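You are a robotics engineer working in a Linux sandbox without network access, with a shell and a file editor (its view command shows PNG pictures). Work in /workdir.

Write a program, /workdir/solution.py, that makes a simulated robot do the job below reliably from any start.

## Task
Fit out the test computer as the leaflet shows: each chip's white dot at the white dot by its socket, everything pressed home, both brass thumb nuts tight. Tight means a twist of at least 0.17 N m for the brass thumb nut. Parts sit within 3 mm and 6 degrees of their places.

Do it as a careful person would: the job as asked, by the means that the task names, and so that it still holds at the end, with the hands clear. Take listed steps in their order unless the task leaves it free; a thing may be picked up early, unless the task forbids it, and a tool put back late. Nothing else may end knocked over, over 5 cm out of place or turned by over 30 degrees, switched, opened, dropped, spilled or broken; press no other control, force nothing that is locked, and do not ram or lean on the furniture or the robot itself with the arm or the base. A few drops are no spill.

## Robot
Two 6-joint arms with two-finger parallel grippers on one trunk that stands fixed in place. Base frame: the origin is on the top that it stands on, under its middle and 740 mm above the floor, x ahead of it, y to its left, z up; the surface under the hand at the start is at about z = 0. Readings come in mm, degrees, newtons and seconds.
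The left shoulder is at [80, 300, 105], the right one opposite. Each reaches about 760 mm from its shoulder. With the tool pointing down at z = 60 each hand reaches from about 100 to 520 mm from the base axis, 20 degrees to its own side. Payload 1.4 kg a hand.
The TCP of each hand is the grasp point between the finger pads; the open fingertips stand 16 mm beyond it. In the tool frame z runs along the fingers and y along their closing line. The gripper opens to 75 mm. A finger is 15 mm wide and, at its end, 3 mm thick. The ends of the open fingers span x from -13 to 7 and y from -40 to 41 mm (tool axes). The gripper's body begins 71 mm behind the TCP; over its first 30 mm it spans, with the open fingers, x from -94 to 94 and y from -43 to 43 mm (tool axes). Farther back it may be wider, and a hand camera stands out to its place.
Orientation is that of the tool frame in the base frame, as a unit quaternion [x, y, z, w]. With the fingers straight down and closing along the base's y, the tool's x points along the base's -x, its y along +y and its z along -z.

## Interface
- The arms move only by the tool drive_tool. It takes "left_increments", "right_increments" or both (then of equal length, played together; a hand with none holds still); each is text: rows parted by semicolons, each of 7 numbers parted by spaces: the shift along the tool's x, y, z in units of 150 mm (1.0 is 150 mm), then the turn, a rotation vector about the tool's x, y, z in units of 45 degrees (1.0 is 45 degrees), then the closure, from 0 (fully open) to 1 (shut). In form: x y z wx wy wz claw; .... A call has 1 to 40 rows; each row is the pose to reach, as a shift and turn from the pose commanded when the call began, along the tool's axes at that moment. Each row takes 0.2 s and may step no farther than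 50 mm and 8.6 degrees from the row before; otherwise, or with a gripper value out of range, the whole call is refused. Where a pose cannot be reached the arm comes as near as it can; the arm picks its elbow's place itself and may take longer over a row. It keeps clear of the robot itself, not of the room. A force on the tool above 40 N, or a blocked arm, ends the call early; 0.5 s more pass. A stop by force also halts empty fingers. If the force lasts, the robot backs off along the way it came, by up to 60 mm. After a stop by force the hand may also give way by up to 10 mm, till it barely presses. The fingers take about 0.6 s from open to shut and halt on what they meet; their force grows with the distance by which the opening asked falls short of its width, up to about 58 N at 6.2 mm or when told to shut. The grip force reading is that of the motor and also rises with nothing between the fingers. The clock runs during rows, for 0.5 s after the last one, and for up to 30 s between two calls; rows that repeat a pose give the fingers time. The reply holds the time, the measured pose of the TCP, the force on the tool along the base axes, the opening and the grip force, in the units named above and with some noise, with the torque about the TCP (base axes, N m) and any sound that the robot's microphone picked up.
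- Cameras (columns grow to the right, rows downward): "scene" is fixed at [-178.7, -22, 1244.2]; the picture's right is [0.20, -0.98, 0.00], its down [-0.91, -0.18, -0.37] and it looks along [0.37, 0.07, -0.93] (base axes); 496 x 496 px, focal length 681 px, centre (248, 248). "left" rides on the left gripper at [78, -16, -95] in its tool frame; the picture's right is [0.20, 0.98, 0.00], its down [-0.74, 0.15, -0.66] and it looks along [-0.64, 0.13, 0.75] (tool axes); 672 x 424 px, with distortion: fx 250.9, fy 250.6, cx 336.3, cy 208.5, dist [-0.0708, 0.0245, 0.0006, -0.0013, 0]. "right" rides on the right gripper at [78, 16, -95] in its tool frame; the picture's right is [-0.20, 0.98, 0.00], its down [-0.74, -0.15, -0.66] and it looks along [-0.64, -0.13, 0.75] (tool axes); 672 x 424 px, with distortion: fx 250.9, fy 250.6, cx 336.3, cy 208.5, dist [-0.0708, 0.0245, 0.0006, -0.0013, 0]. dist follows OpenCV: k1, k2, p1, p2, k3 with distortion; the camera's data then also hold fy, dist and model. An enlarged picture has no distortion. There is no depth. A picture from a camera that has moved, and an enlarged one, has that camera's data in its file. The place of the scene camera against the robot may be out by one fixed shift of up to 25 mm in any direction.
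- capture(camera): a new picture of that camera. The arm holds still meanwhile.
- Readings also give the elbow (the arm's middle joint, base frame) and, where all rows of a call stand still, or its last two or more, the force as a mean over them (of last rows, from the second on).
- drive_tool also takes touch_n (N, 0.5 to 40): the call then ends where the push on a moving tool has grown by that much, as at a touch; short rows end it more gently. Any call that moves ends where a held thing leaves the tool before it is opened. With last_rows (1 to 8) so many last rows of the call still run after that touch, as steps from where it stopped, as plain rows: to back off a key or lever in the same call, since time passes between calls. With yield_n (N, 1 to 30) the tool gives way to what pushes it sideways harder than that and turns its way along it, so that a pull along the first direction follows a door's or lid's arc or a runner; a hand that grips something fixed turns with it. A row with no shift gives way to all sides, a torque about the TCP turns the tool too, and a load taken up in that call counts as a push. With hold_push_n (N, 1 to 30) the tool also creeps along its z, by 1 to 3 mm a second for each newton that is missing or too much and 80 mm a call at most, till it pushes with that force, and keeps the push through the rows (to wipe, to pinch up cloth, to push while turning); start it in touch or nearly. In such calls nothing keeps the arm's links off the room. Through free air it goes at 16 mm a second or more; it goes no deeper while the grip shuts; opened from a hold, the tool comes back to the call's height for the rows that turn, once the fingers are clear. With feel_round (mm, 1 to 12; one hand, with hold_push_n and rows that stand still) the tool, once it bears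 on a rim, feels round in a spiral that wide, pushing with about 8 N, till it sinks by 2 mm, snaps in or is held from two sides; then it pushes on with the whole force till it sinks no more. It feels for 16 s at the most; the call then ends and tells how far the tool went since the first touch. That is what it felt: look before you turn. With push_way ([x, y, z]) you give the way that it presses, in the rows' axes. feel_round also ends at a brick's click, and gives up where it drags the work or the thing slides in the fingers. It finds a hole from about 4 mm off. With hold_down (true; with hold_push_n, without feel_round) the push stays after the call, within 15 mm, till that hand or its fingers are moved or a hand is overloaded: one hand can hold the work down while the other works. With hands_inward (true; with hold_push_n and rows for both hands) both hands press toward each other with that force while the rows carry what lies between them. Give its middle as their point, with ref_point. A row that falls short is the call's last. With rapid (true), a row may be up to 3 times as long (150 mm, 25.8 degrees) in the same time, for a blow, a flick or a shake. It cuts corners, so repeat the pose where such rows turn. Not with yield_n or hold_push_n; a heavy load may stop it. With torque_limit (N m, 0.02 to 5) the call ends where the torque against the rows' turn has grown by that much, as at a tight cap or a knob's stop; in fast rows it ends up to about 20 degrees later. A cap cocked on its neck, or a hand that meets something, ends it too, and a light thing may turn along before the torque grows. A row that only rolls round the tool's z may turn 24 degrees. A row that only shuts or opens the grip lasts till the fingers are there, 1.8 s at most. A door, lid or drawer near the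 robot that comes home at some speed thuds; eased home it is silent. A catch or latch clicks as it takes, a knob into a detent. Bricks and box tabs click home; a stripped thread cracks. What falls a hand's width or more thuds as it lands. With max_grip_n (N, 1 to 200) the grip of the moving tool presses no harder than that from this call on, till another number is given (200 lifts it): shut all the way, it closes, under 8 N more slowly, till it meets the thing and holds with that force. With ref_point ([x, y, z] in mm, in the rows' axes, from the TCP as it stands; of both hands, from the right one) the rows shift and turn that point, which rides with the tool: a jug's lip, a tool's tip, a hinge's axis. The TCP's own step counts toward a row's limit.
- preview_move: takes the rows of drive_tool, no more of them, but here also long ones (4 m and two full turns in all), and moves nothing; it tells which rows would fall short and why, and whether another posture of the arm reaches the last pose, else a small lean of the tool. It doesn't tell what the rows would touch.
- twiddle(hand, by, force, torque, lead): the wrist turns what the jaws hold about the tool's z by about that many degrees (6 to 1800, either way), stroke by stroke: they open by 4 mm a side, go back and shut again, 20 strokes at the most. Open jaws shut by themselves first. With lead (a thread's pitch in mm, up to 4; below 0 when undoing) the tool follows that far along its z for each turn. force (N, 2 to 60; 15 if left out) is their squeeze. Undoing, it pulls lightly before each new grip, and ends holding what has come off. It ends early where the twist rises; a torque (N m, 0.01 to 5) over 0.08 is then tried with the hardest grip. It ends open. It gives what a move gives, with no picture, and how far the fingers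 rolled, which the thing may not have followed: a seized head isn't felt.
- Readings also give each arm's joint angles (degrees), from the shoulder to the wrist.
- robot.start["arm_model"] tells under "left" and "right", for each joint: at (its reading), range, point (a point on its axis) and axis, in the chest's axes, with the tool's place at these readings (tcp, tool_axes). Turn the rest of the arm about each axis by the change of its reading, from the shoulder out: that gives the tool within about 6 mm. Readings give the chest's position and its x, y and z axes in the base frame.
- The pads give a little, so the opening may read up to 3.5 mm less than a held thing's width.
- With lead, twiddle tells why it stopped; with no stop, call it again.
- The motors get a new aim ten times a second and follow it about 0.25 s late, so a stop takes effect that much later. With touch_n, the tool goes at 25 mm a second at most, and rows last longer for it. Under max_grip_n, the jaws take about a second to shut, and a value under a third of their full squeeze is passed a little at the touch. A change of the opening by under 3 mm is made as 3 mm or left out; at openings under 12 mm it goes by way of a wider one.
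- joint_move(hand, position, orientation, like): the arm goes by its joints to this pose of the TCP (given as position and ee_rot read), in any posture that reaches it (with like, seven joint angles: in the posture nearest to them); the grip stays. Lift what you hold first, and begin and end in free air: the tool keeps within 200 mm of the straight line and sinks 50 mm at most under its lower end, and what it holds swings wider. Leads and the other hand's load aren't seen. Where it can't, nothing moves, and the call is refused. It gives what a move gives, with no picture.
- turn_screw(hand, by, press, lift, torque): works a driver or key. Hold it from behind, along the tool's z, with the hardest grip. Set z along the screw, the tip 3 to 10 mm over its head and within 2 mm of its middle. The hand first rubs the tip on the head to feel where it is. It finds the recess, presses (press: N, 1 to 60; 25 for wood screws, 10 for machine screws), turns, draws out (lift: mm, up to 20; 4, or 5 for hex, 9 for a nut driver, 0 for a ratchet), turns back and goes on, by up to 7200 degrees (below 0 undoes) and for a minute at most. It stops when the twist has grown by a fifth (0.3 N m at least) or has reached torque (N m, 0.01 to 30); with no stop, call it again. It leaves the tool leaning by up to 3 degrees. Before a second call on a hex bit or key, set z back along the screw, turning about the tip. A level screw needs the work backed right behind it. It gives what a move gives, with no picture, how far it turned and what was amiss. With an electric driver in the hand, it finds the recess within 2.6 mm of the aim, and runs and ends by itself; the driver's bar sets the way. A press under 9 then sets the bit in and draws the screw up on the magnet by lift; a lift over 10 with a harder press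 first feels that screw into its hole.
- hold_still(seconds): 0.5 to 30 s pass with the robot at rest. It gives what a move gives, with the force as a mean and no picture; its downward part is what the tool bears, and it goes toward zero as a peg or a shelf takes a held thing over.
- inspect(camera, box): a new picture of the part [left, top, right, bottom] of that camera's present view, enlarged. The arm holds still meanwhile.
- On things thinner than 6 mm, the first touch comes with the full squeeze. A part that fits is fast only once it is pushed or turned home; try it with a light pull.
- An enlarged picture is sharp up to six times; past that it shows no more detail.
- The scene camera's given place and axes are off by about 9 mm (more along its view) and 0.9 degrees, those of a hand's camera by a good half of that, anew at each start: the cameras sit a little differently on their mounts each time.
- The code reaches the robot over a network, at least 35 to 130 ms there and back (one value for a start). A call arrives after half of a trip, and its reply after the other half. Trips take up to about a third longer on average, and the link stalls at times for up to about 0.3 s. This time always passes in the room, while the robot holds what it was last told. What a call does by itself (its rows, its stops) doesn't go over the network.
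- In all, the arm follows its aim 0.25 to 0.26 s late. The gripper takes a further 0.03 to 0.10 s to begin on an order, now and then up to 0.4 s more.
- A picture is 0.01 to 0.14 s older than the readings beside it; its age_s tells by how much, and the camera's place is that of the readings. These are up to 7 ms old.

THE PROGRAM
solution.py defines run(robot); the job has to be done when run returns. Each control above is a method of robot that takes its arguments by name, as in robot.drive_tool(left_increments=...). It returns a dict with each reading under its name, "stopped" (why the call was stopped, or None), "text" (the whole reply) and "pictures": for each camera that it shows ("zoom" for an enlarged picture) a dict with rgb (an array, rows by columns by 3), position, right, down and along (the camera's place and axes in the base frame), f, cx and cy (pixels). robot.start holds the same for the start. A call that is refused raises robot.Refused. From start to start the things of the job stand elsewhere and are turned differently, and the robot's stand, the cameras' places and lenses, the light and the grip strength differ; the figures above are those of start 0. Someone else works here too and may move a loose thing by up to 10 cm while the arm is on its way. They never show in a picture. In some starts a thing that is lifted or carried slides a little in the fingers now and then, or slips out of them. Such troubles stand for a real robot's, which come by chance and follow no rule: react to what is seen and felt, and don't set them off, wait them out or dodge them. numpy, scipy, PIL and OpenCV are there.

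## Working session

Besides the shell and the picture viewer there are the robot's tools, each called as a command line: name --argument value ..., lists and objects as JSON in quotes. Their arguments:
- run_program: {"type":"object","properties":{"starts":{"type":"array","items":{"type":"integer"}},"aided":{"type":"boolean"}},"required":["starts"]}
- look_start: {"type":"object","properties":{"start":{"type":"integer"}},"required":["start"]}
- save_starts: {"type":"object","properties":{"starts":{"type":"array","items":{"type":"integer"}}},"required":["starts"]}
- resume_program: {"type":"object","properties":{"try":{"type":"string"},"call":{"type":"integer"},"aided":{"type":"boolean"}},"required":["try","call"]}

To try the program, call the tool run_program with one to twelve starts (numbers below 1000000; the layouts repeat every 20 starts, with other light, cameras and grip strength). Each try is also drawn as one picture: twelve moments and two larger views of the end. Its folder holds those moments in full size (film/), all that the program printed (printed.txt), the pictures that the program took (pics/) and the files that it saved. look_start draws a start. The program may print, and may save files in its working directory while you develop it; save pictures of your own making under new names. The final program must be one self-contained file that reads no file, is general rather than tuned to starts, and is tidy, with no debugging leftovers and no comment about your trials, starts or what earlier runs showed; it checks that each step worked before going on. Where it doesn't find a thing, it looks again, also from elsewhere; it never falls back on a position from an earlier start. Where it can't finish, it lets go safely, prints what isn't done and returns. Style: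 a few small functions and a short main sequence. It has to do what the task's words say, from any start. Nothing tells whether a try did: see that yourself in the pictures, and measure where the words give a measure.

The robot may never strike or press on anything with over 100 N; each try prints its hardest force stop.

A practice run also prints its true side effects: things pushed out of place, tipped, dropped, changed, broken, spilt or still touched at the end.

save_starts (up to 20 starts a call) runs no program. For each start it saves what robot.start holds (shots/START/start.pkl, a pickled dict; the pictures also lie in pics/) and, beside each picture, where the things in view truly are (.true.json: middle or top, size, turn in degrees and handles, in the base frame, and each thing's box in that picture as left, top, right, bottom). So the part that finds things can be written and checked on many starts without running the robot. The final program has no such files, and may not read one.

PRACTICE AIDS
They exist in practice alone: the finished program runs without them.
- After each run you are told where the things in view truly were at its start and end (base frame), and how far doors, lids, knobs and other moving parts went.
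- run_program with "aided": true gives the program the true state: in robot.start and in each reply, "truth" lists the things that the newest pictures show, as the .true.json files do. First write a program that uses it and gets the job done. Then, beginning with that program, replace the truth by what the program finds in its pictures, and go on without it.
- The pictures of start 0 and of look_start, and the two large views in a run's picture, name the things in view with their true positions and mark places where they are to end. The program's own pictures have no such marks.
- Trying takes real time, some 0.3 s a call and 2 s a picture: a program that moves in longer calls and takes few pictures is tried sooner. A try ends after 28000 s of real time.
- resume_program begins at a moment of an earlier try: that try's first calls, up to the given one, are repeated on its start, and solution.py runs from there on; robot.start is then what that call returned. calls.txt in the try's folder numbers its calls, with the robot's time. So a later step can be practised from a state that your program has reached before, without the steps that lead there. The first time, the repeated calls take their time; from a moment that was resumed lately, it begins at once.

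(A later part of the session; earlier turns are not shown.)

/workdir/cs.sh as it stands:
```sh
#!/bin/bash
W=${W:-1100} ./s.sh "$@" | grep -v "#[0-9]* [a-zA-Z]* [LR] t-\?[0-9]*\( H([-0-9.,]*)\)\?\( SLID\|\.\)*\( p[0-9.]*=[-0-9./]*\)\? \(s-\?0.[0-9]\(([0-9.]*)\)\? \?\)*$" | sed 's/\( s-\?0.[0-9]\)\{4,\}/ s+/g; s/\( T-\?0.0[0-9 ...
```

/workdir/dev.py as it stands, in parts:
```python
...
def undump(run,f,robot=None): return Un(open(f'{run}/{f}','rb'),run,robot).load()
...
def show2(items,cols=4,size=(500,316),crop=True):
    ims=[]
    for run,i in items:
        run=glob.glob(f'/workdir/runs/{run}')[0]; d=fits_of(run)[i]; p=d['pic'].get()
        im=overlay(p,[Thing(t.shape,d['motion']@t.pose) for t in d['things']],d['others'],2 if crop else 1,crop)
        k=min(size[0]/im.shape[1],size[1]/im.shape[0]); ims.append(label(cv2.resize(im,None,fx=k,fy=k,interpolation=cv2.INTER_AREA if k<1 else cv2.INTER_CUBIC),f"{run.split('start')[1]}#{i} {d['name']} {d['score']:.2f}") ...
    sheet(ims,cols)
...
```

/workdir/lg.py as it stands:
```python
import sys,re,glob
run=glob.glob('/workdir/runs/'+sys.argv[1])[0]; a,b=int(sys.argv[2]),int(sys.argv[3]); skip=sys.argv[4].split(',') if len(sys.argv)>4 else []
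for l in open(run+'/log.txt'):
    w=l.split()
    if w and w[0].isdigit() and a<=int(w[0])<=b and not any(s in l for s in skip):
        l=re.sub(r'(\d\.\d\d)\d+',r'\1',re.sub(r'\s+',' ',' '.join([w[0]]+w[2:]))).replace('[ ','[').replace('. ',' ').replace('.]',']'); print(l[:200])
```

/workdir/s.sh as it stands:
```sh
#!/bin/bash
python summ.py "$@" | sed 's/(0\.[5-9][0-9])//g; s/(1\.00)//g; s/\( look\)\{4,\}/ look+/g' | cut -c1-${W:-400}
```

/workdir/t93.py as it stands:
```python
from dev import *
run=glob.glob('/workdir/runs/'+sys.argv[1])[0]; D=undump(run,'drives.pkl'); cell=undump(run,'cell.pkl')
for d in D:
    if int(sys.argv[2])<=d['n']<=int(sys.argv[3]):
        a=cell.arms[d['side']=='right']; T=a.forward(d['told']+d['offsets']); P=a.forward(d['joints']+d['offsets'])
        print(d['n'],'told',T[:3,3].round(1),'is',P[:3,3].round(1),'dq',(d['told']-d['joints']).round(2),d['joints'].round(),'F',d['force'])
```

```bash
cd /workdir; python lg.py 078_start143 0 70 | cut -c1-130 | head -48; sed -n '/def calibrate/,/def solve/p' src/f_cell.py; sed -n '/^def find_board/,/^class/p' src/f_cell.py
```

```text
0 fit#0 find_board BOARD 0.55 n=193 [13.1 6.1 0 -0 0 0.4] 1.6s
0 fit#1 find_board BOARD 0.15 n=184 [0.7 -4.1 -0 -0 0 -0.8] 1.3s
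0 fit#2 find_board BOARD 0.22 n=188 [-12.2 15.8 0 -0 -0 4.6] 1.3s
4 fit#3 find_board BOARD 0.80 n=645 [1.1 2.7 4.5 -1.5 0.2 -1.4] 0.5s
4 fit#4 sight_board BOARD 0.80 n=645 [-0 -0 -0 -0 0 -0] 0.5s
5 fit#5 sight_fingers FINGERS 0.85 n=218 [-7.7 -2.9 10.2 -0.8 0.5 -0 ] 0.2s
8 fit#6 sight_board BOARD 0.03 n=585 [-32.2 3.3 -2.1 0.4 3.2 -1.7] 4.3s
12 fit#7 sight_board BOARD 0.14 n=591 [-3.8 0.3 -2.1 -0.8 0.8 -0.5] 3.9s
15 fit#8 sight_board BOARD 0.21 n=656 [62.4 -13 9.6 -1.4 -6.7 -3.5] 5.2s
18 fit#9 sight_board BOARD 0.21 n=696 [-10.7 -21.7 -19.2 -3.4 2.2 -0 ] 5.2s
21 fit#10 sight_board BOARD 0.12 n=488 [17.6 -15.6 14.3 -2.6 -3.1 -0.4] 5.5s
24 fit#11 sight_board BOARD 0.14 n=730 [-4.1 -3.8 -9 -1.1 0.3 0.5] 6.5s
27 fit#12 sight_board BOARD 0.12 n=708 [55.1 21.6 38.1 0.6 -7 3 ] 5.4s
30 fit#13 sight_board BOARD 0.13 n=427 [41.2 -8.5 20.2 -1.3 -5.3 0.3] 5.0s
33 fit#14 sight_board BOARD 0.11 n=539 [-6.8 -5.1 0.2 -0.5 0.8 -0.7] 8.8s
36 fit#15 sight_board BOARD 0.28 n=663 [4.1 3.8 -16.1 1.8 0.6 -3.1] 7.9s
39 fit#16 sight_board BOARD 0.15 n=630 [-1.6 -26.9 -14.4 -3.3 1.2 -1.9] 6.1s
42 fit#17 sight_board BOARD 0.12 n=713 [26.6 -2.3 24.5 -1.9 -4.4 0.3] 9.9s
45 fit#18 sight_board BOARD 0.15 n=532 [47.5 -7.9 -22.1 -2.7 -6.3 -3.1] 6.6s
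48 fit#19 sight_board BOARD 0.11 n=760 [51.2 -19.3 -3.2 -1.7 -3.5 -5.3] 7.5s
51 fit#20 sight_board BOARD 0.20 n=571 [31.4 -9.9 8.3 -2.6 -1.2 1.3] 6.3s
54 fit#21 sight_board BOARD 0.82 n=788 [12.4 -10.1 -5.2 -10.8 -0.4 2.3] 7.8s
55 fit#22 sight_fingers FINGERS 0.73 n=277 [0.3 -0.7 0.7 -0.1 -0.1 -0 ] 1.7s
59 fit#23 sight_board BOARD 0.93 n=500 [0.1 1.7 -0.9 0 0.6 0.5] 0.3s
60 fit#24 sight_fingers FINGERS 0.81 n=252 [-0.6 0.8 -0.6 0 0.1 0.2] 0.3s
63 fit#25 sight_board BOARD 0.93 n=634 [2.1 -0.9 0.1 -0.2 -0.2 -0 ] 0.5s
64 fit#26 sight_fingers FINGERS 0.83 n=256 [0.3 0.1 0.7 0.2 -0.1 0.4] 0.2s
66 fit#27 sight_board BOARD 0.97 n=975 [-0.8 -1.8 -0.9 -0.3 0.3 -0 ] 1.0s
66 Traceback (most recent call last):
    def calibrate(self, arm):
        """Looks at the board and the fingers in many postures, and solves for joint offsets and camera mount."""
        self.take_up(arm)
        targets = carry(self.board.pose, [(u, v, PCB) for u, v in ((0, 0), (-60, -30), (60, -30), (40, 40))])
        relief = self.relief()
        views = [viewpoints(arm, target, (190, 250, 330), relief)[0] for target in targets]
        choices, taken, seen = np.concatenate(views), [], 0
        cameras = arm.forward(choices) @ arm.mount
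        merit = cameras[:, 2, 3] - 2 * norm(np.cross(cameras[:, :3, 3] - targets[0], cameras[:, :3, :3] @ (0, -0.3, 0.95)), axis=1)
        for _ in range(20):
            taken.append(choices[merit.argmax()])
            merit = norm((choices[:, None] - taken) * (1.5, 1, 1, 1, 1.5, 0.5), axis=2).min(1)
            if not self.try_travel(arm, taken[-1]):
                continue
            if seen < 4:
                arm.grip((OPENING, 45, 20, 60)[seen])
            if self.sight_board(arm, seen):
                seen += 1
                if seen <= 4:
                    self.sight_fingers(arm)
            if seen >= 9:
                arm.calibrated = True
                return
        raise Trouble(f"the {arm.side} camera does not find the board")

    def sight_board(self, arm, seen):
        picture = arm.look(corners_of(self.board, 10 if seen else 150))
        others = arm.hand(picture) + self.things(self.board)
        if seen:
            doubt = (8, 8, 8, 2, 2, 2) if seen < 4 else (3, 3, 3, 0.8, 0.8, 0.8)
            place = self.board.pose
        else:
            doubt, (_, place) = (3, 3, 3, 1, 1, 1), find_board(picture, others, self.board.pose[:2, 3], 220, (8, 8, 8, 2.5, 2.5, 4))
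            if place is None:
                return False
        found = fit(picture, [Thing(BOARD, place)], others, doubt, picture.pose, tries=12, enough=0.65)
        if found.score < 0.5 or found.count < 80:
            return False
        if not seen:
            arm.tint = table_tint(picture, found.motion @ place)
        self.add_sighting(arm, picture, found, place, (0.7, 0.7, 0.7, 0.2, 0.2, 0.2))
        return True

    def sight_fingers(self, arm):
        picture = arm.look(carry(arm.tool, list(itertools.product((7,), (-50, 50), (20, -35)))))
        *fingers, palm = arm.hand(picture)
        found = fit(picture, fingers, [palm] + self.things(), (4, 4, 4, 0.4, 0.4, 0.4), picture.pose, tries=10)
        if found.score > 0.55:
            self.add_sighting(arm, picture, found, palm.pose @ ROUNDING, (0.1, 0.1, 0.3, 0.02, 0.02, 0.1), False)

    def add_sighting(self, arm, picture, found, place, noise, of_board=True):
        spread = inv(found.weight + 1e-3 * np.eye(6)) + np.diag(np.square(noise))
        seen = inv(picture.pose) @ found.motion @ place
        self.sightings.append((arm, arm.joints, inv(seen), np.linalg.cholesky(inv(spread)).T, of_board))
        self.solve()

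    def solve(self):
def find_board(picture, others, middle, span, doubt):
    """The board's pose as this picture has it, and the score of that."""
    best = 0.0, None
    for _, place in itertools.islice(spot(picture, BOARD, flat(*middle, 0, -90), span, 4, 30), 3):
        found = fit(picture, [Thing(BOARD, place)], others, doubt, tries=10, enough=0.65)
        best = max(best, (found.score, found.motion @ place), key=lambda pair: pair[0])
        if best[0] > 0.6:
            break
    return best


class Cell:
```

```bash
cd /workdir && for r in runs/07[5-8]_start*; do echo -n "$(grep sight_board $r/log.txt | awk '$6<0.5' | wc -l) "; done; echo; python lg.py 078_start140 236 290 held | cut -c1-250 | grep -v "fit#" | head -30;  grep REPLY runs/078_start140/log.txt | head -3 | cut -c1-400
```

```text
0 0 0 0 0 0 0 0 0 0 0 0 0 0 0 0 0 0 0 0 0 0 0 0 0 0 0 0 0 0 0 0 0 0 0 0 0 0 0 0 0 0 0 0 15 0 0 0 
242 REPLY drive_tool {} | None | left hand out of reach, approached as far as the arm can: row 3 (row 3: joint 6 at its end (1 is at the shoulder); short by 4.0 mm and 1.0 degrees) / left joints allow
243 TROUBLE Trouble('the hand met something')
250 REPLY drive_tool {} | None | left hand out of reach, approached as far as the arm can: row 4 (row 4: joint 6 at its end (1 is at the shoulder); short by 4.0 mm and 1.0 degrees) / left joints allow
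251 TROUBLE Trouble('the hand met something')
259 REPLY drive_tool {} | None | left hand out of reach, approached as far as the arm can: row 1 (row 1: joint 6 at its end (1 is at the shoulder); short by 10.0 mm and 1.0 degrees) / left joints allo
260 TROUBLE Trouble('the hand met something')
267 REPLY drive_tool {} | None | left hand out of reach, approached as far as the arm can: row 1 (row 1: joint 6 at its end (1 is at the shoulder); short by 5.0 mm and 0.0 degrees) / left joints allow
268 TROUBLE Trouble('the hand met something')
275 REPLY drive_tool {} | None | left hand out of reach, approached as far as the arm can: row 1 (row 1: joint 6 at its end (1 is at the shoulder); short by 5.0 mm and 0.0 degrees) / left joints allow
276 TROUBLE Trouble('the hand met something')
283 REPLY drive_tool {} | None | left hand out of reach, approached as far as the arm can: row 3 (row 3: joint 6 at its end (1 is at the shoulder); short by 5.0 mm and 1.0 degrees) / left joints allow
284 TROUBLE Trouble('the hand met something')
284 STOPPED the clock chip can't be fitted (the hand met something)
 234    488   REPLY drive_tool {} | None | left hand out of reach, approached as far as the arm can: row 3 (row 3: joint 6 at its end (1 is at the shoulder); short by 4.0 mm and 1.0 degrees) / left joints allow a turn about the tool's z of: [250.0, 0.0]
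 242    499   REPLY drive_tool {} | None | left hand out of reach, approached as far as the arm can: row 3 (row 3: joint 6 at its end (1 is at the shoulder); short by 4.0 mm and 1.0 degrees) / left joints allow a turn about the tool's z of: [250.0, 0.0]
 250    510   REPLY drive_tool {} | None | left hand out of reach, approached as far as the arm can: row 4 (row 4: joint 6 at its end (1 is at the shoulder); short by 4.0 mm and 1.0 degrees) / left joints allow a turn about the tool's z of: [250.0, 0.0]
```

```bash
cd /workdir && W=1500 ./cs.sh 078_start125 | tail -4 | cut -c1-1500; grep -n "MOVE thumb\|touched" runs/078_start125/log.txt | tail -22 | cut -c1-200
```

```text
685 #13 yello R t-30 H(-3.6,-0.1,1.1) SLID... p26=-0.7/6.4 s-1.1
723 #14 blue R t-30 H(-0.0,-0.4,-0.3)..... p26=0.6/6.6 s1.0
807 #16 thumb L t-38 D(-0.3,0.5) H(-2.0,2.6,-3.1)... p-4=6.3 strokeleft..17 s5.7 s5.7 !!@857 Lost('the thumb nut is not where it was') look+ L t-38 !!@921 Lost('the thumb nut is not where it was') look+ L t-46 D(-0.3,0.1) H(-1.7,3.0,-1.3).... p-4=6.3 strokeleft..17 s5.4 s5.8 s5.7 T-0.03 s6.1 T0.00 T0.10 <stopped in row 5 (left hand): @1053> T-0.04 s6.3 T0+ s5.8 T0+ s5.5 s5.2 s4.8 s4.5 s4.0 s3.8 s3.6 s3.3 s2.9 s2.6 s2.3 s1.9 s1.5 s1.3 s0.9 T0+ s0.6 T0+ T0.10 T0.29 s0.4 T0.25
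1208 #17 thumb !!@1208 Trouble('no thumb nut is in sight') look+ R t-38 !!@1237 Trouble('the fingers do not get round the thumb nut') R t-30 D(2.2,3.4) D(0.9,0.9) H(-3.5,7.6,-2.0)... p-4=11.1 H(-0.1,0.2,-1.1)... p-4=12.8 H(0.4,-0.1,1.1).... p-4=13.2 H(-0.2,0.1,-0.7).... p-4=12.7 H(0.2,0.0,0.6)... p-4=14.0 H(0.4,-0.1,0.7)... p-4=14.4 !!@1374 Trouble('the thumb nut does not take') L t-15 !!@1391 Trouble('the fingers do not get round the thumb nut') L t-20 D(2.8,2.5) H(-3.7,6.5,-0.6)..... p-4=14.3 H(0.4,-0.5,1.7)... p-4=14.2 H(-0.3,0.3,-1.9).. p-4=13.6 H(0.7,-0.3,2.9)... p-4=14.5 H(0.1,-0.1,-0.2)... p-4=14.8 H(0.1,-0.1,-0.1).. p-4=14.7 !!@1516 Trouble('the thumb nut does not take') L t-15 !!@1531 Trouble('the fingers do not get round the thumb nut') L t-20 !!@1541 Trouble('the fingers do not get round the thumb nut')
362: 271    521 touched 1.1243973814343597 [ 1.12 -0.11 -0.34 -0.14 -0.21 -0.87] [ 0.5 -1.2  9.7]
520: 385    739 touched -0.7763002767964622 [-1.01  0.04  0.31 -0.1   0.05 -0.01] [ 1.9 -0.1  4. ]
530: 401    782 touched 1.6643261076441647 [ 1.14  0.19 -0.14 -0.21  0.06 -0.95] [ 1.8 -1.7  8.2]
630: 472    922 touched -1.028250621661897 [ 0.31  1.13 -0.14 -0.01  0.17  0.04] [3.1 0.4 4.4]
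1048: 807   1596 MOVE thumb nut left True grip 6.116775163146255 [ 459.32  -55.03   -0.05   -0.06   -0.08 -104.27] [-39.43 127.84] tilt -38.00000000000002 [-5.52  0.   17.22]
1052: 817   1615 touched -0.27194791329584334 [ 0.52 -0.45 -0.67  0.04 -0.12  0.18] [ 1.2 -0.2  2.6]
1165: 918   1818 MOVE thumb nut left True grip 5.0733226289695255 [412.63  68.89  95.6   27.43  -1.95 -22.2 ] [7.26 3.92] tilt -38.00000000000002 [-5.52  0.   17.22]
1241: 982   1941 MOVE thumb nut left True grip 10.288606124513949 [ 470.59 -113.76   -0.09    0.06    0.11   85.5 ] [-50.7  186.57] tilt -46.00000000000001 [ 7.69 -0.   16.45]
1245: 993   1963 touched -0.25139860761569466 [ 0.06  0.78 -0.02 -0.   -0.02  0.02] [ 2.1 -0.2  4. ]
1420:1227   2494 MOVE thumb nut right True grip 4.523792147927271 [482.36  26.09  -0.16  -0.     0.04  73.55] [-160.4    50.12] tilt -38.00000000000002 [-5.52  0.   17.22]
1424:1240   2521 MOVE thumb nut right True grip 13.60429119233331 [ 482.22   23.95   -0.16   -0.05   -0.01 -106.26] [-160.27   52.25] tilt -29.999999999999996 [ 3.24 -0.   17.66]
1428:1249   2534 touched 2.1528661217497778 [ 3.4   0.95 -1.92  0.28  0.06  0.06] [ 0.5 -0.2  4.3]
1430:1254   2542 touched 0.8579007630863877 [ 0.93  0.93 -0.65  0.02 -0.01 -0.01] [1.8 1.1 2.2]
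1573:1381   2785 MOVE thumb nut left True grip 4.211611193991249 [130.59  97.86   0.     0.     0.   150.  ] [191.36 -21.65] tilt -15.000000000000021 [ 0.57 -0.   17.57]
1577:1394   2811 MOVE thumb nut left True grip 11.260789043777024 [129.2   93.58   0.     0.     0.    48.82] [192.75 -17.37] tilt -20.000000000000018 [ 1.15 -0.   17.73]
1581:1402   2826 touched 2.845648479601625 [ 2.5   0.04 -1.14 -0.13 -0.23  0.03] [ 1.2  1.6 11.4]
1716:1523   3052 MOVE thumb nut left True grip 4.229637071840048 [125.73 -42.05   0.     0.     0.   110.  ] [196.22 118.26] tilt -15.000000000000021 [ 0.57 -0.   17.57]
1720:1534   3071 MOVE thumb nut left True grip 12.694532571665677 [126.36 -40.27   0.     0.     0.    91.44] [195.59 116.48] tilt -20.000000000000018 [ 1.15 -0.   17.73]
```

```bash
cd /workdir && python lg.py 078_start140 205 243 | cut -c1-170 | tail -32; python t93.py 078_start140 225 236 | cut -c1-150; python -c "
from dev import *
c=undump(glob.glob('runs/078_start140')[0],'cell.pkl'); print(c.arms[0].limits.T,c.arms[0].offsets)"
```

```text
210 STEP 4 clock chip
210 MOVE clock chip left True grip 11.33 [343.74 228.28 3.29 -7.14 -31.65 156.69] [-100.79 -107.89] tilt 19.99 [-9.07 0 20.15]
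213 fit#163 sight clock chip 0.96 n=78 [-1.5 1.3 1.8 -0 -0.1 0.2] 0.0s
215 fit#164 sight clock chip 0.82 n=116 [0.3 -1 -1.9 -0.1 -0.2 0.1] 0.6s
218 fit#165 sight clock chip 0.81 n=157 [0.6 0.1 -0.2 0.1 0.1 -1.4] 0.3s
219 gripped [-0.09 -0 -0.21 0 0.43 -0 ] 15.2
220 held [-4 0 0] tilt 23 est 23 w 15.2 F [-0.6 -0.6 -0.5]
221 held [-5 2 1] tilt 3 est 0 w 15.2 F [-0.7 -0.4 0.7]
222 fit#166 sight BOARD 0.89 n=242 [-0.7 -0.7 -0.7 -0.2 -0.2 0 ] 0.1s
222 fit#167 see_held clock chip 0.85 n=167 [0.1 -0.2 -0.2 -0 -0.2 -0.6] 0.0s
222 fit#168 see_held clock chip 0.95 n=169 [-0.1 -0.3 -1.2 -2.9 -0.2 -0.5] 0.1s
222 miss [-1.43 -0.07 -12.59 -0.54 0.08 0.92] in hand [0.05 -0.22 -0.17 -0.01 -0.24 -0.6 ]
223 held [-4 3 0] tilt 3 est 0 w 15.2 F [0.6 -0.1 1.2]
224 fit#169 sight BOARD 0.90 n=246 [-0.7 -0.9 0.6 -0.5 0.3 -0.1] 0.1s
224 fit#170 see_held clock chip 0.89 n=142 [0.2 -0.2 -0.2 0 -0.2 -0.2] 0.1s
224 fit#171 see_held clock chip 0.99 n=136 [-0 -0.3 -1.3 -2.4 -0.2 -0.3] 0.1s
224 miss [-0.48 -0.85 0.96 -0.91 0.35 -0.46] in hand [0.15 -0.2 -0.17 0.03 -0.18 -0.17]
225 held [-4 3 1] tilt 4 est 1 w 15.2 F [0.2 0.5 0.7]
226 held [-5 3 0] tilt 4 est 1 w 15.2 F [0.3 -0.2 0.5]
227 held [-5 2 0] tilt 4 est 1 w 15.2 F [0.4 0.4 1.6]
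228 fit#172 sight BOARD 0.89 n=251 [0.1 -0.1 0.3 -0.1 -0 0.1] 0.1s
228 fit#173 see_held clock chip 0.80 n=155 [0.2 -0.2 -0.2 0 -0.1 -0 ] 0.0s
228 fit#174 see_held clock chip 0.99 n=149 [-0.2 -0.3 -1.2 -2.8 0.2 -0.6] 0.0s
228 SLID 0.80 0.98
228 miss [0.1 -0.15 0.98 2.82 -0.44 0.43] in hand [-0.18 0 0 -0 0.18 -0.63]
229 held [-5 3 2] tilt 4 est 4 w 15.2 F [-0.5 2 3.9]
230 held [-5 3 2] tilt 4 est 4 w 15.2 F [1.3 0.9 5.7]
234 REPLY drive_tool {} | None | left hand out of reach, approached as far as the arm can: row 3 (row 3: joint 6 at its end (1 is at the shoulder); short by 4.0 mm and 1.
235 TROUBLE Trouble('the hand met something')
240 fit#175 sight BOARD 0.90 n=249 [-0.6 -0.7 -0.8 -0 -0.3 -0.1] 0.1s
242 REPLY drive_tool {} | None | left hand out of reach, approached as far as the arm can: row 3 (row 3: joint 6 at its end (1 is at the shoulder); short by 4.0 mm and 1.
243 TROUBLE Trouble('the hand met something')
225 told [241.1 129.7  40.2] is [241.5 128.4  41.6] dq [-0.28  0.16  0.18 -0.    0.   -0.15] [ 21. -14. 143.  45.  71. 115.] F [0.2 0.5 0.7]
226 told [241.3 130.   40.7] is [241.  129.8  42.4] dq [ 0.04  0.34  0.09 -0.28  0.19 -0.03] [ 21. -14. 143.  45.  71. 115.] F [ 0.3 -0.2  0.5]
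227 told [241.7 129.5  40.7] is [241.9 129.1  42.5] dq [ 0.06  0.28  0.13 -0.19  0.22 -0.04] [ 21. -14. 143.  45.  71. 115.] F [0.4 0.4 1.6]
229 told [241.7 129.5  31.8] is [241.8 128.5  37. ] dq [-0.02  0.55  0.74 -1.14  0.32  0.14] [ 21. -13. 144.  43.  71. 115.] F [-0.5  2.   3.9]
230 told [241.7 129.5  31.8] is [242.1 128.8  36.6] dq [ 0.27  0.44  0.61 -0.95  0.61  0.34] [ 20. -13. 144.  43.  71. 115.] F [1.3 0.9 5.7]
231 told [241.7 129.5  31.8] is [242.7 128.7  36.4] dq [ 0.22  0.55  0.47 -0.6   0.48  0.24] [ 20. -13. 144.  43.  71. 115.] F [-1.7  1.5  1.4]
232 told [241.6 129.5  57. ] is [241.  128.7  56. ] dq [ 0.   -0.33 -0.12  0.21  0.4   0.06] [ 21. -15. 140.  49.  71. 115.] F [-0.7  0.4 -1.6]
233 told [241.6 129.5  57. ] is [241.5 129.4  56.7] dq [-0.04 -0.17  0.07 -0.08  0.03 -0.14] [ 21. -15. 140.  49.  71. 115.] F [ 0.4  0.4 -1. ]
235 told [241.5 121.9  56.5] is [241.5 122.1  56.5] dq [ 0.03  0.07 -0.05 -0.   -0.01 -0.14] [ 24. -15. 139.  49.  73. 117.] F [-0.2  0.2 -0.1]
236 told [241.5 121.9  56.5] is [241.6 122.2  56.4] dq [ 0.07  0.04 -0.06  0.02 -0.   -0.1 ] [ 24. -15. 139.  49.  73. 117.] F [ 0.1 -0.1 -0.1]
[[-148.  -88.    2.  -88.    2. -118.]
 [ 173.  118.  175.   88.  178.  118.]] [ 0.11  0.46 -0.53 -0.93 -1.18 -3.73]
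```

```bash
cd /workdir && python lg.py 078_start125 817 860 | grep -v "see_held\|miss" | cut -c1-150 | tail -34; python lg.py 078_start125 1227 1262 held | cut -c1-130 | head -24
```

```text
817 fit#502 sight thumb nut 0.89 n=214 [-0.1 0.7 -0 -0.1 -0 -0 ] 0.0s
817 touched -0.27 [0.52 -0.45 -0.67 0.04 -0.12 0.18] [1.2 -0.2 2.6]
818 gripped [-0.61 0 0.92 0 -0.18 0 ] 21.3
824 fit#503 show_held thumb nut 0.74 n=97 [2.9 -2.7 0 0.2 0.1 -0.2] 0.1s
824 fit#504 show_held FINGERS 0.84 n=76 [-0 0 0 0 0 -0] 0.3s
824 SHOWN 0.85 0.83 [-2 -0.19 2.63 -0.04 -3.07 0.01]
824 fit#505 joint 0.85 n=230
824 fit#506 joint 0.85 n=230
826 fit#507 sight BOARD 0.70 n=408 [2.2 1.9 -1.4 -0.3 -0.6 0.2] 0.2s
831 fit#510 sight BOARD 0.72 n=384 [-1.6 -1.3 -0.2 0 0.2 -0.3] 0.1s
833 fit#513 sight BOARD 0.77 n=395 [-0.1 0.1 0.1 0 0.2 -0 ] 0.1s
835 turned [0.03 0.85 -1.16 -0.06 0.09 0.91] [-5.1 0.4 1.2] []
837 fit#516 sight BOARD 0.86 n=187 [0.2 -0.1 -0.3 0.3 0.3 0.4] 0.1s
837 pushed -4 6.28 [-0.28 0.71 6.22 0.15 0.29 -90.43] []
840 stroke left 17 5.25 [-44.3 162.43 4.66]
843 fit#519 sight BOARD 0.86 n=382 [-0.8 1.4 -2.2 -0.4 -0.1 -0.1] 0.1s
843 fit#520 see_nut thumb nut 0.93 n=187 [0 -0.4 0.2 0.2 -0.1 0 ] 0.0s
843 seen at seat 0.93 5.72 0 [0.03 -0.37 5.7 0.16 -0.13 0 ]
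847 ran 5.72 0.0 0.06 []
850 fit#521 sight BOARD 0.83 n=336 [-0.5 -0 -0.5 0.1 0.2 -0 ] 0.1s
850 fit#522 see_nut thumb nut 0.68 n=165 [0.4 -0.7 0.2 0.2 0.1 -0 ] 0.1s
850 seen at seat 0.67 5.67 0 [0.39 -0.75 5.67 0.22 0.08 -0 ]
854 ran 5.67 18.3 0.01 []
857 fit#523 sight BOARD 0.76 n=357 [1.2 1.2 0.7 -0.1 -0.1 0.1] 0.1s
857 fit#524 see_nut thumb nut 0.19 n=198 [-0 0 -0.1 -0 0 0 ] 0.1s
857 TROUBLE Lost('the thumb nut is not where it was')
1227 fit#681 fit_loose NUT 0.47 n=175 [2.2 1.2 -0.2 -0 0 1.7] 0.2s
1227 score thumb nut [np.float64(0.47)] [482.33 26.03 -0.41 -0.05 -0.01 -126.45]
1227 CONFIRMED thumb nut True [482.36 26.09 -0.16 -0.05 -0.01 -126.45]
1227 MOVE thumb nut right True grip 4.52 [482.36 26.09 -0.16 -0 0.04 73.55] [-160.4 50.12] tilt -38.00 [-5.52 0 17.22]
1233 fit#682 sight thumb nut 0.69 n=198 [-0.1 -2.1 -5.9 -0.1 -0.3 0.2] 0.2s
1235 fit#683 sight thumb nut 0.52 n=209 [0.5 -1.1 -1 0.2 -0.1 0 ] 0.3s
1237 TROUBLE Trouble('the fingers do not get round the thumb nut')
1240 MOVE thumb nut right True grip 13.60 [482.22 23.95 -0.16 -0.05 -0.01 -106.26] [-160.27 52.25] tilt -29.99 [3.24 -0 17.66]
1243 fit#684 sight thumb nut 0.76 n=202 [-0.2 -0.8 -5.5 -0.3 -0.2 0.2] 0.2s
1245 fit#685 sight thumb nut 0.47 n=202 [-0.3 -1.6 0.4 0.1 0.1 -0 ] 0.2s
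1249 fit#686 sight thumb nut 0.31 n=207 [-1.7 -3.5 -0.1 0 -0 -0 ] 0.2s
1249 touched 2.15 [3.4 0.95 -1.92 0.28 0.06 0.06] [0.5 -0.2 4.3]
1254 fit#687 sight thumb nut 0.36 n=207 [-0.4 -0.4 -0 0 -0 -0 ] 0.2s
1254 touched 0.85 [0.93 0.93 -0.65 0.02 -0.01 -0.01] [1.8 1.1 2.2]
1255 gripped [-2.24 0 1.47 -0 -0.71 -0 ] 21.3
1261 SHOWN 0.66 0.87 [-3.55 -0.25 7.57 -0.02 -2.04 -0.03]
1261 fit#690 joint 0.67 n=221
1261 fit#691 joint 0.67 n=221
```

```bash
cd /workdir && python t93.py 078_start125 838 857 | cut -c1-150; python -c "from dev import *; show2([('078_start125',k) for k in (517,520,522,524,683,690)],3,(500,400),crop=False)"
```

```text
838 told [421.6  80.7 117.5] is [419.8  81.  116.4] dq [-0.04 -0.31  0.33 -0.78  0.07  0.02] [ 23.  19.  86.  58.  60. -53.] F [ 2.  -0.4  0.5]
839 told [421.6  80.7 117.5] is [420.4  80.5 116.8] dq [-0.04 -0.36  0.45 -0.74  0.13  0.06] [ 23.  19.  86.  57.  60. -53.] F [ 0.9 -0.5  1. ]
840 told [421.5  80.7 142.5] is [421.2  80.3 140.1] dq [ 0.01 -0.27 -0.14  0.07  0.25  0.19] [ 23.  20.  81.  62.  60. -53.] F [-0.4 -0.3 -0.4]
841 told [421.5  80.7 142.5] is [421.3  80.3 140.2] dq [ 0.02 -0.3  -0.09  0.03  0.25  0.19] [ 23.  20.  81.  62.  60. -53.] F [ 0.1  0.  -0.8]
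842 told [430.7  66.  137.8] is [430.7  67.4 138.9] dq [ 0.15  0.82 -1.14  0.84  0.06  0.47] [ 29.  36.  53.  85. 100.  60.] F [-0.8  2.3 -0.9]
844 told [420.4  74.4 120.8] is [425.   71.1 129.5] dq [0.18 0.26 1.51 0.15 0.64 0.13] [29. 34. 59. 82. 99. 60.] F [ 2.4 -1.4  5.5]
845 told [416.6  76.6 114.4] is [424.6  70.6 129.3] dq [-0.02  1.22  1.34  1.27  0.28 -0.21] [29. 33. 60. 82. 99. 60.] F [-3.1  3.2  4.6]
846 told [416.6  76.6 114.4] is [417.9  79.9 128.5] dq [ 0.14  1.76  0.44 -0.32 -0.76  0.4 ] [ 29.  33.  60.  83. 101.  60.] F [ 0.7 -1.   6.2]
847 told [413.   80.3 104.6] is [416.8  76.2 128.4] dq [-0.07  2.9   0.84  0.83  0.18 -0.83] [ 31.  33.  61.  82.  79. -56.] F [-1.6  0.2  5.7]
848 told [413.   80.3 104.6] is [427.   75.6 129.1] dq [ 0.27  2.56  1.42  2.3  -0.52  0.03] [ 31.  33.  60.  81.  79. -57.] F [ 0.7 -0.3  7.1]
849 told [413.   79.6 107.2] is [409.1  80.9 128.1] dq [ 0.13  2.17  1.35 -1.85  0.69  0.69] [29. 33. 60. 86. 99. 59.] F [ 2.8 -0.6  9. ]
851 told [413.   78.7 107.7] is [415.9  74.2 108.1] dq [ 0.01  0.21 -0.24  1.33  0.83 -0.08] [29. 35. 61. 83. 99. 60.] F [-3.7  3.  -1.4]
852 told [414.8  78.7 113.5] is [416.9  74.8 112.2] dq [ 0.11 -0.12 -0.14  1.    1.03 -0.05] [29. 35. 60. 83. 99. 60.] F [ 2.6 -1.2  0.2]
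853 told [414.8  78.7 113.5] is [420.5  70.3 114.1] dq [-0.2   0.24 -0.28  2.34  0.86 -0.49] [29. 35. 60. 82. 99. 60.] F [ 2.3 -2.2 -0.6]
854 told [416.   79.5 113.3] is [414.4  74.9 114.5] dq [-0.23  0.33 -0.24  0.55  0.93 -0.55] [ 31.  35.  60.  83.  78. -57.] F [-3.5  0.8 -2.2]
855 told [416.   79.5 113.3] is [415.6  76.  114.6] dq [-0.27  0.24 -0.07  0.46  0.35 -0.25] [ 31.  35.  60.  83.  79. -57.] F [-1.7  0.5 -0.5]
856 told [416.   78.9 115.8] is [415.   77.2 117.1] dq [-0.24  0.11  0.12 -0.05  0.08  0.22] [ 29.  35.  59.  85. 100.  59.] F [ 1.6 -0.5 -0.3]
```

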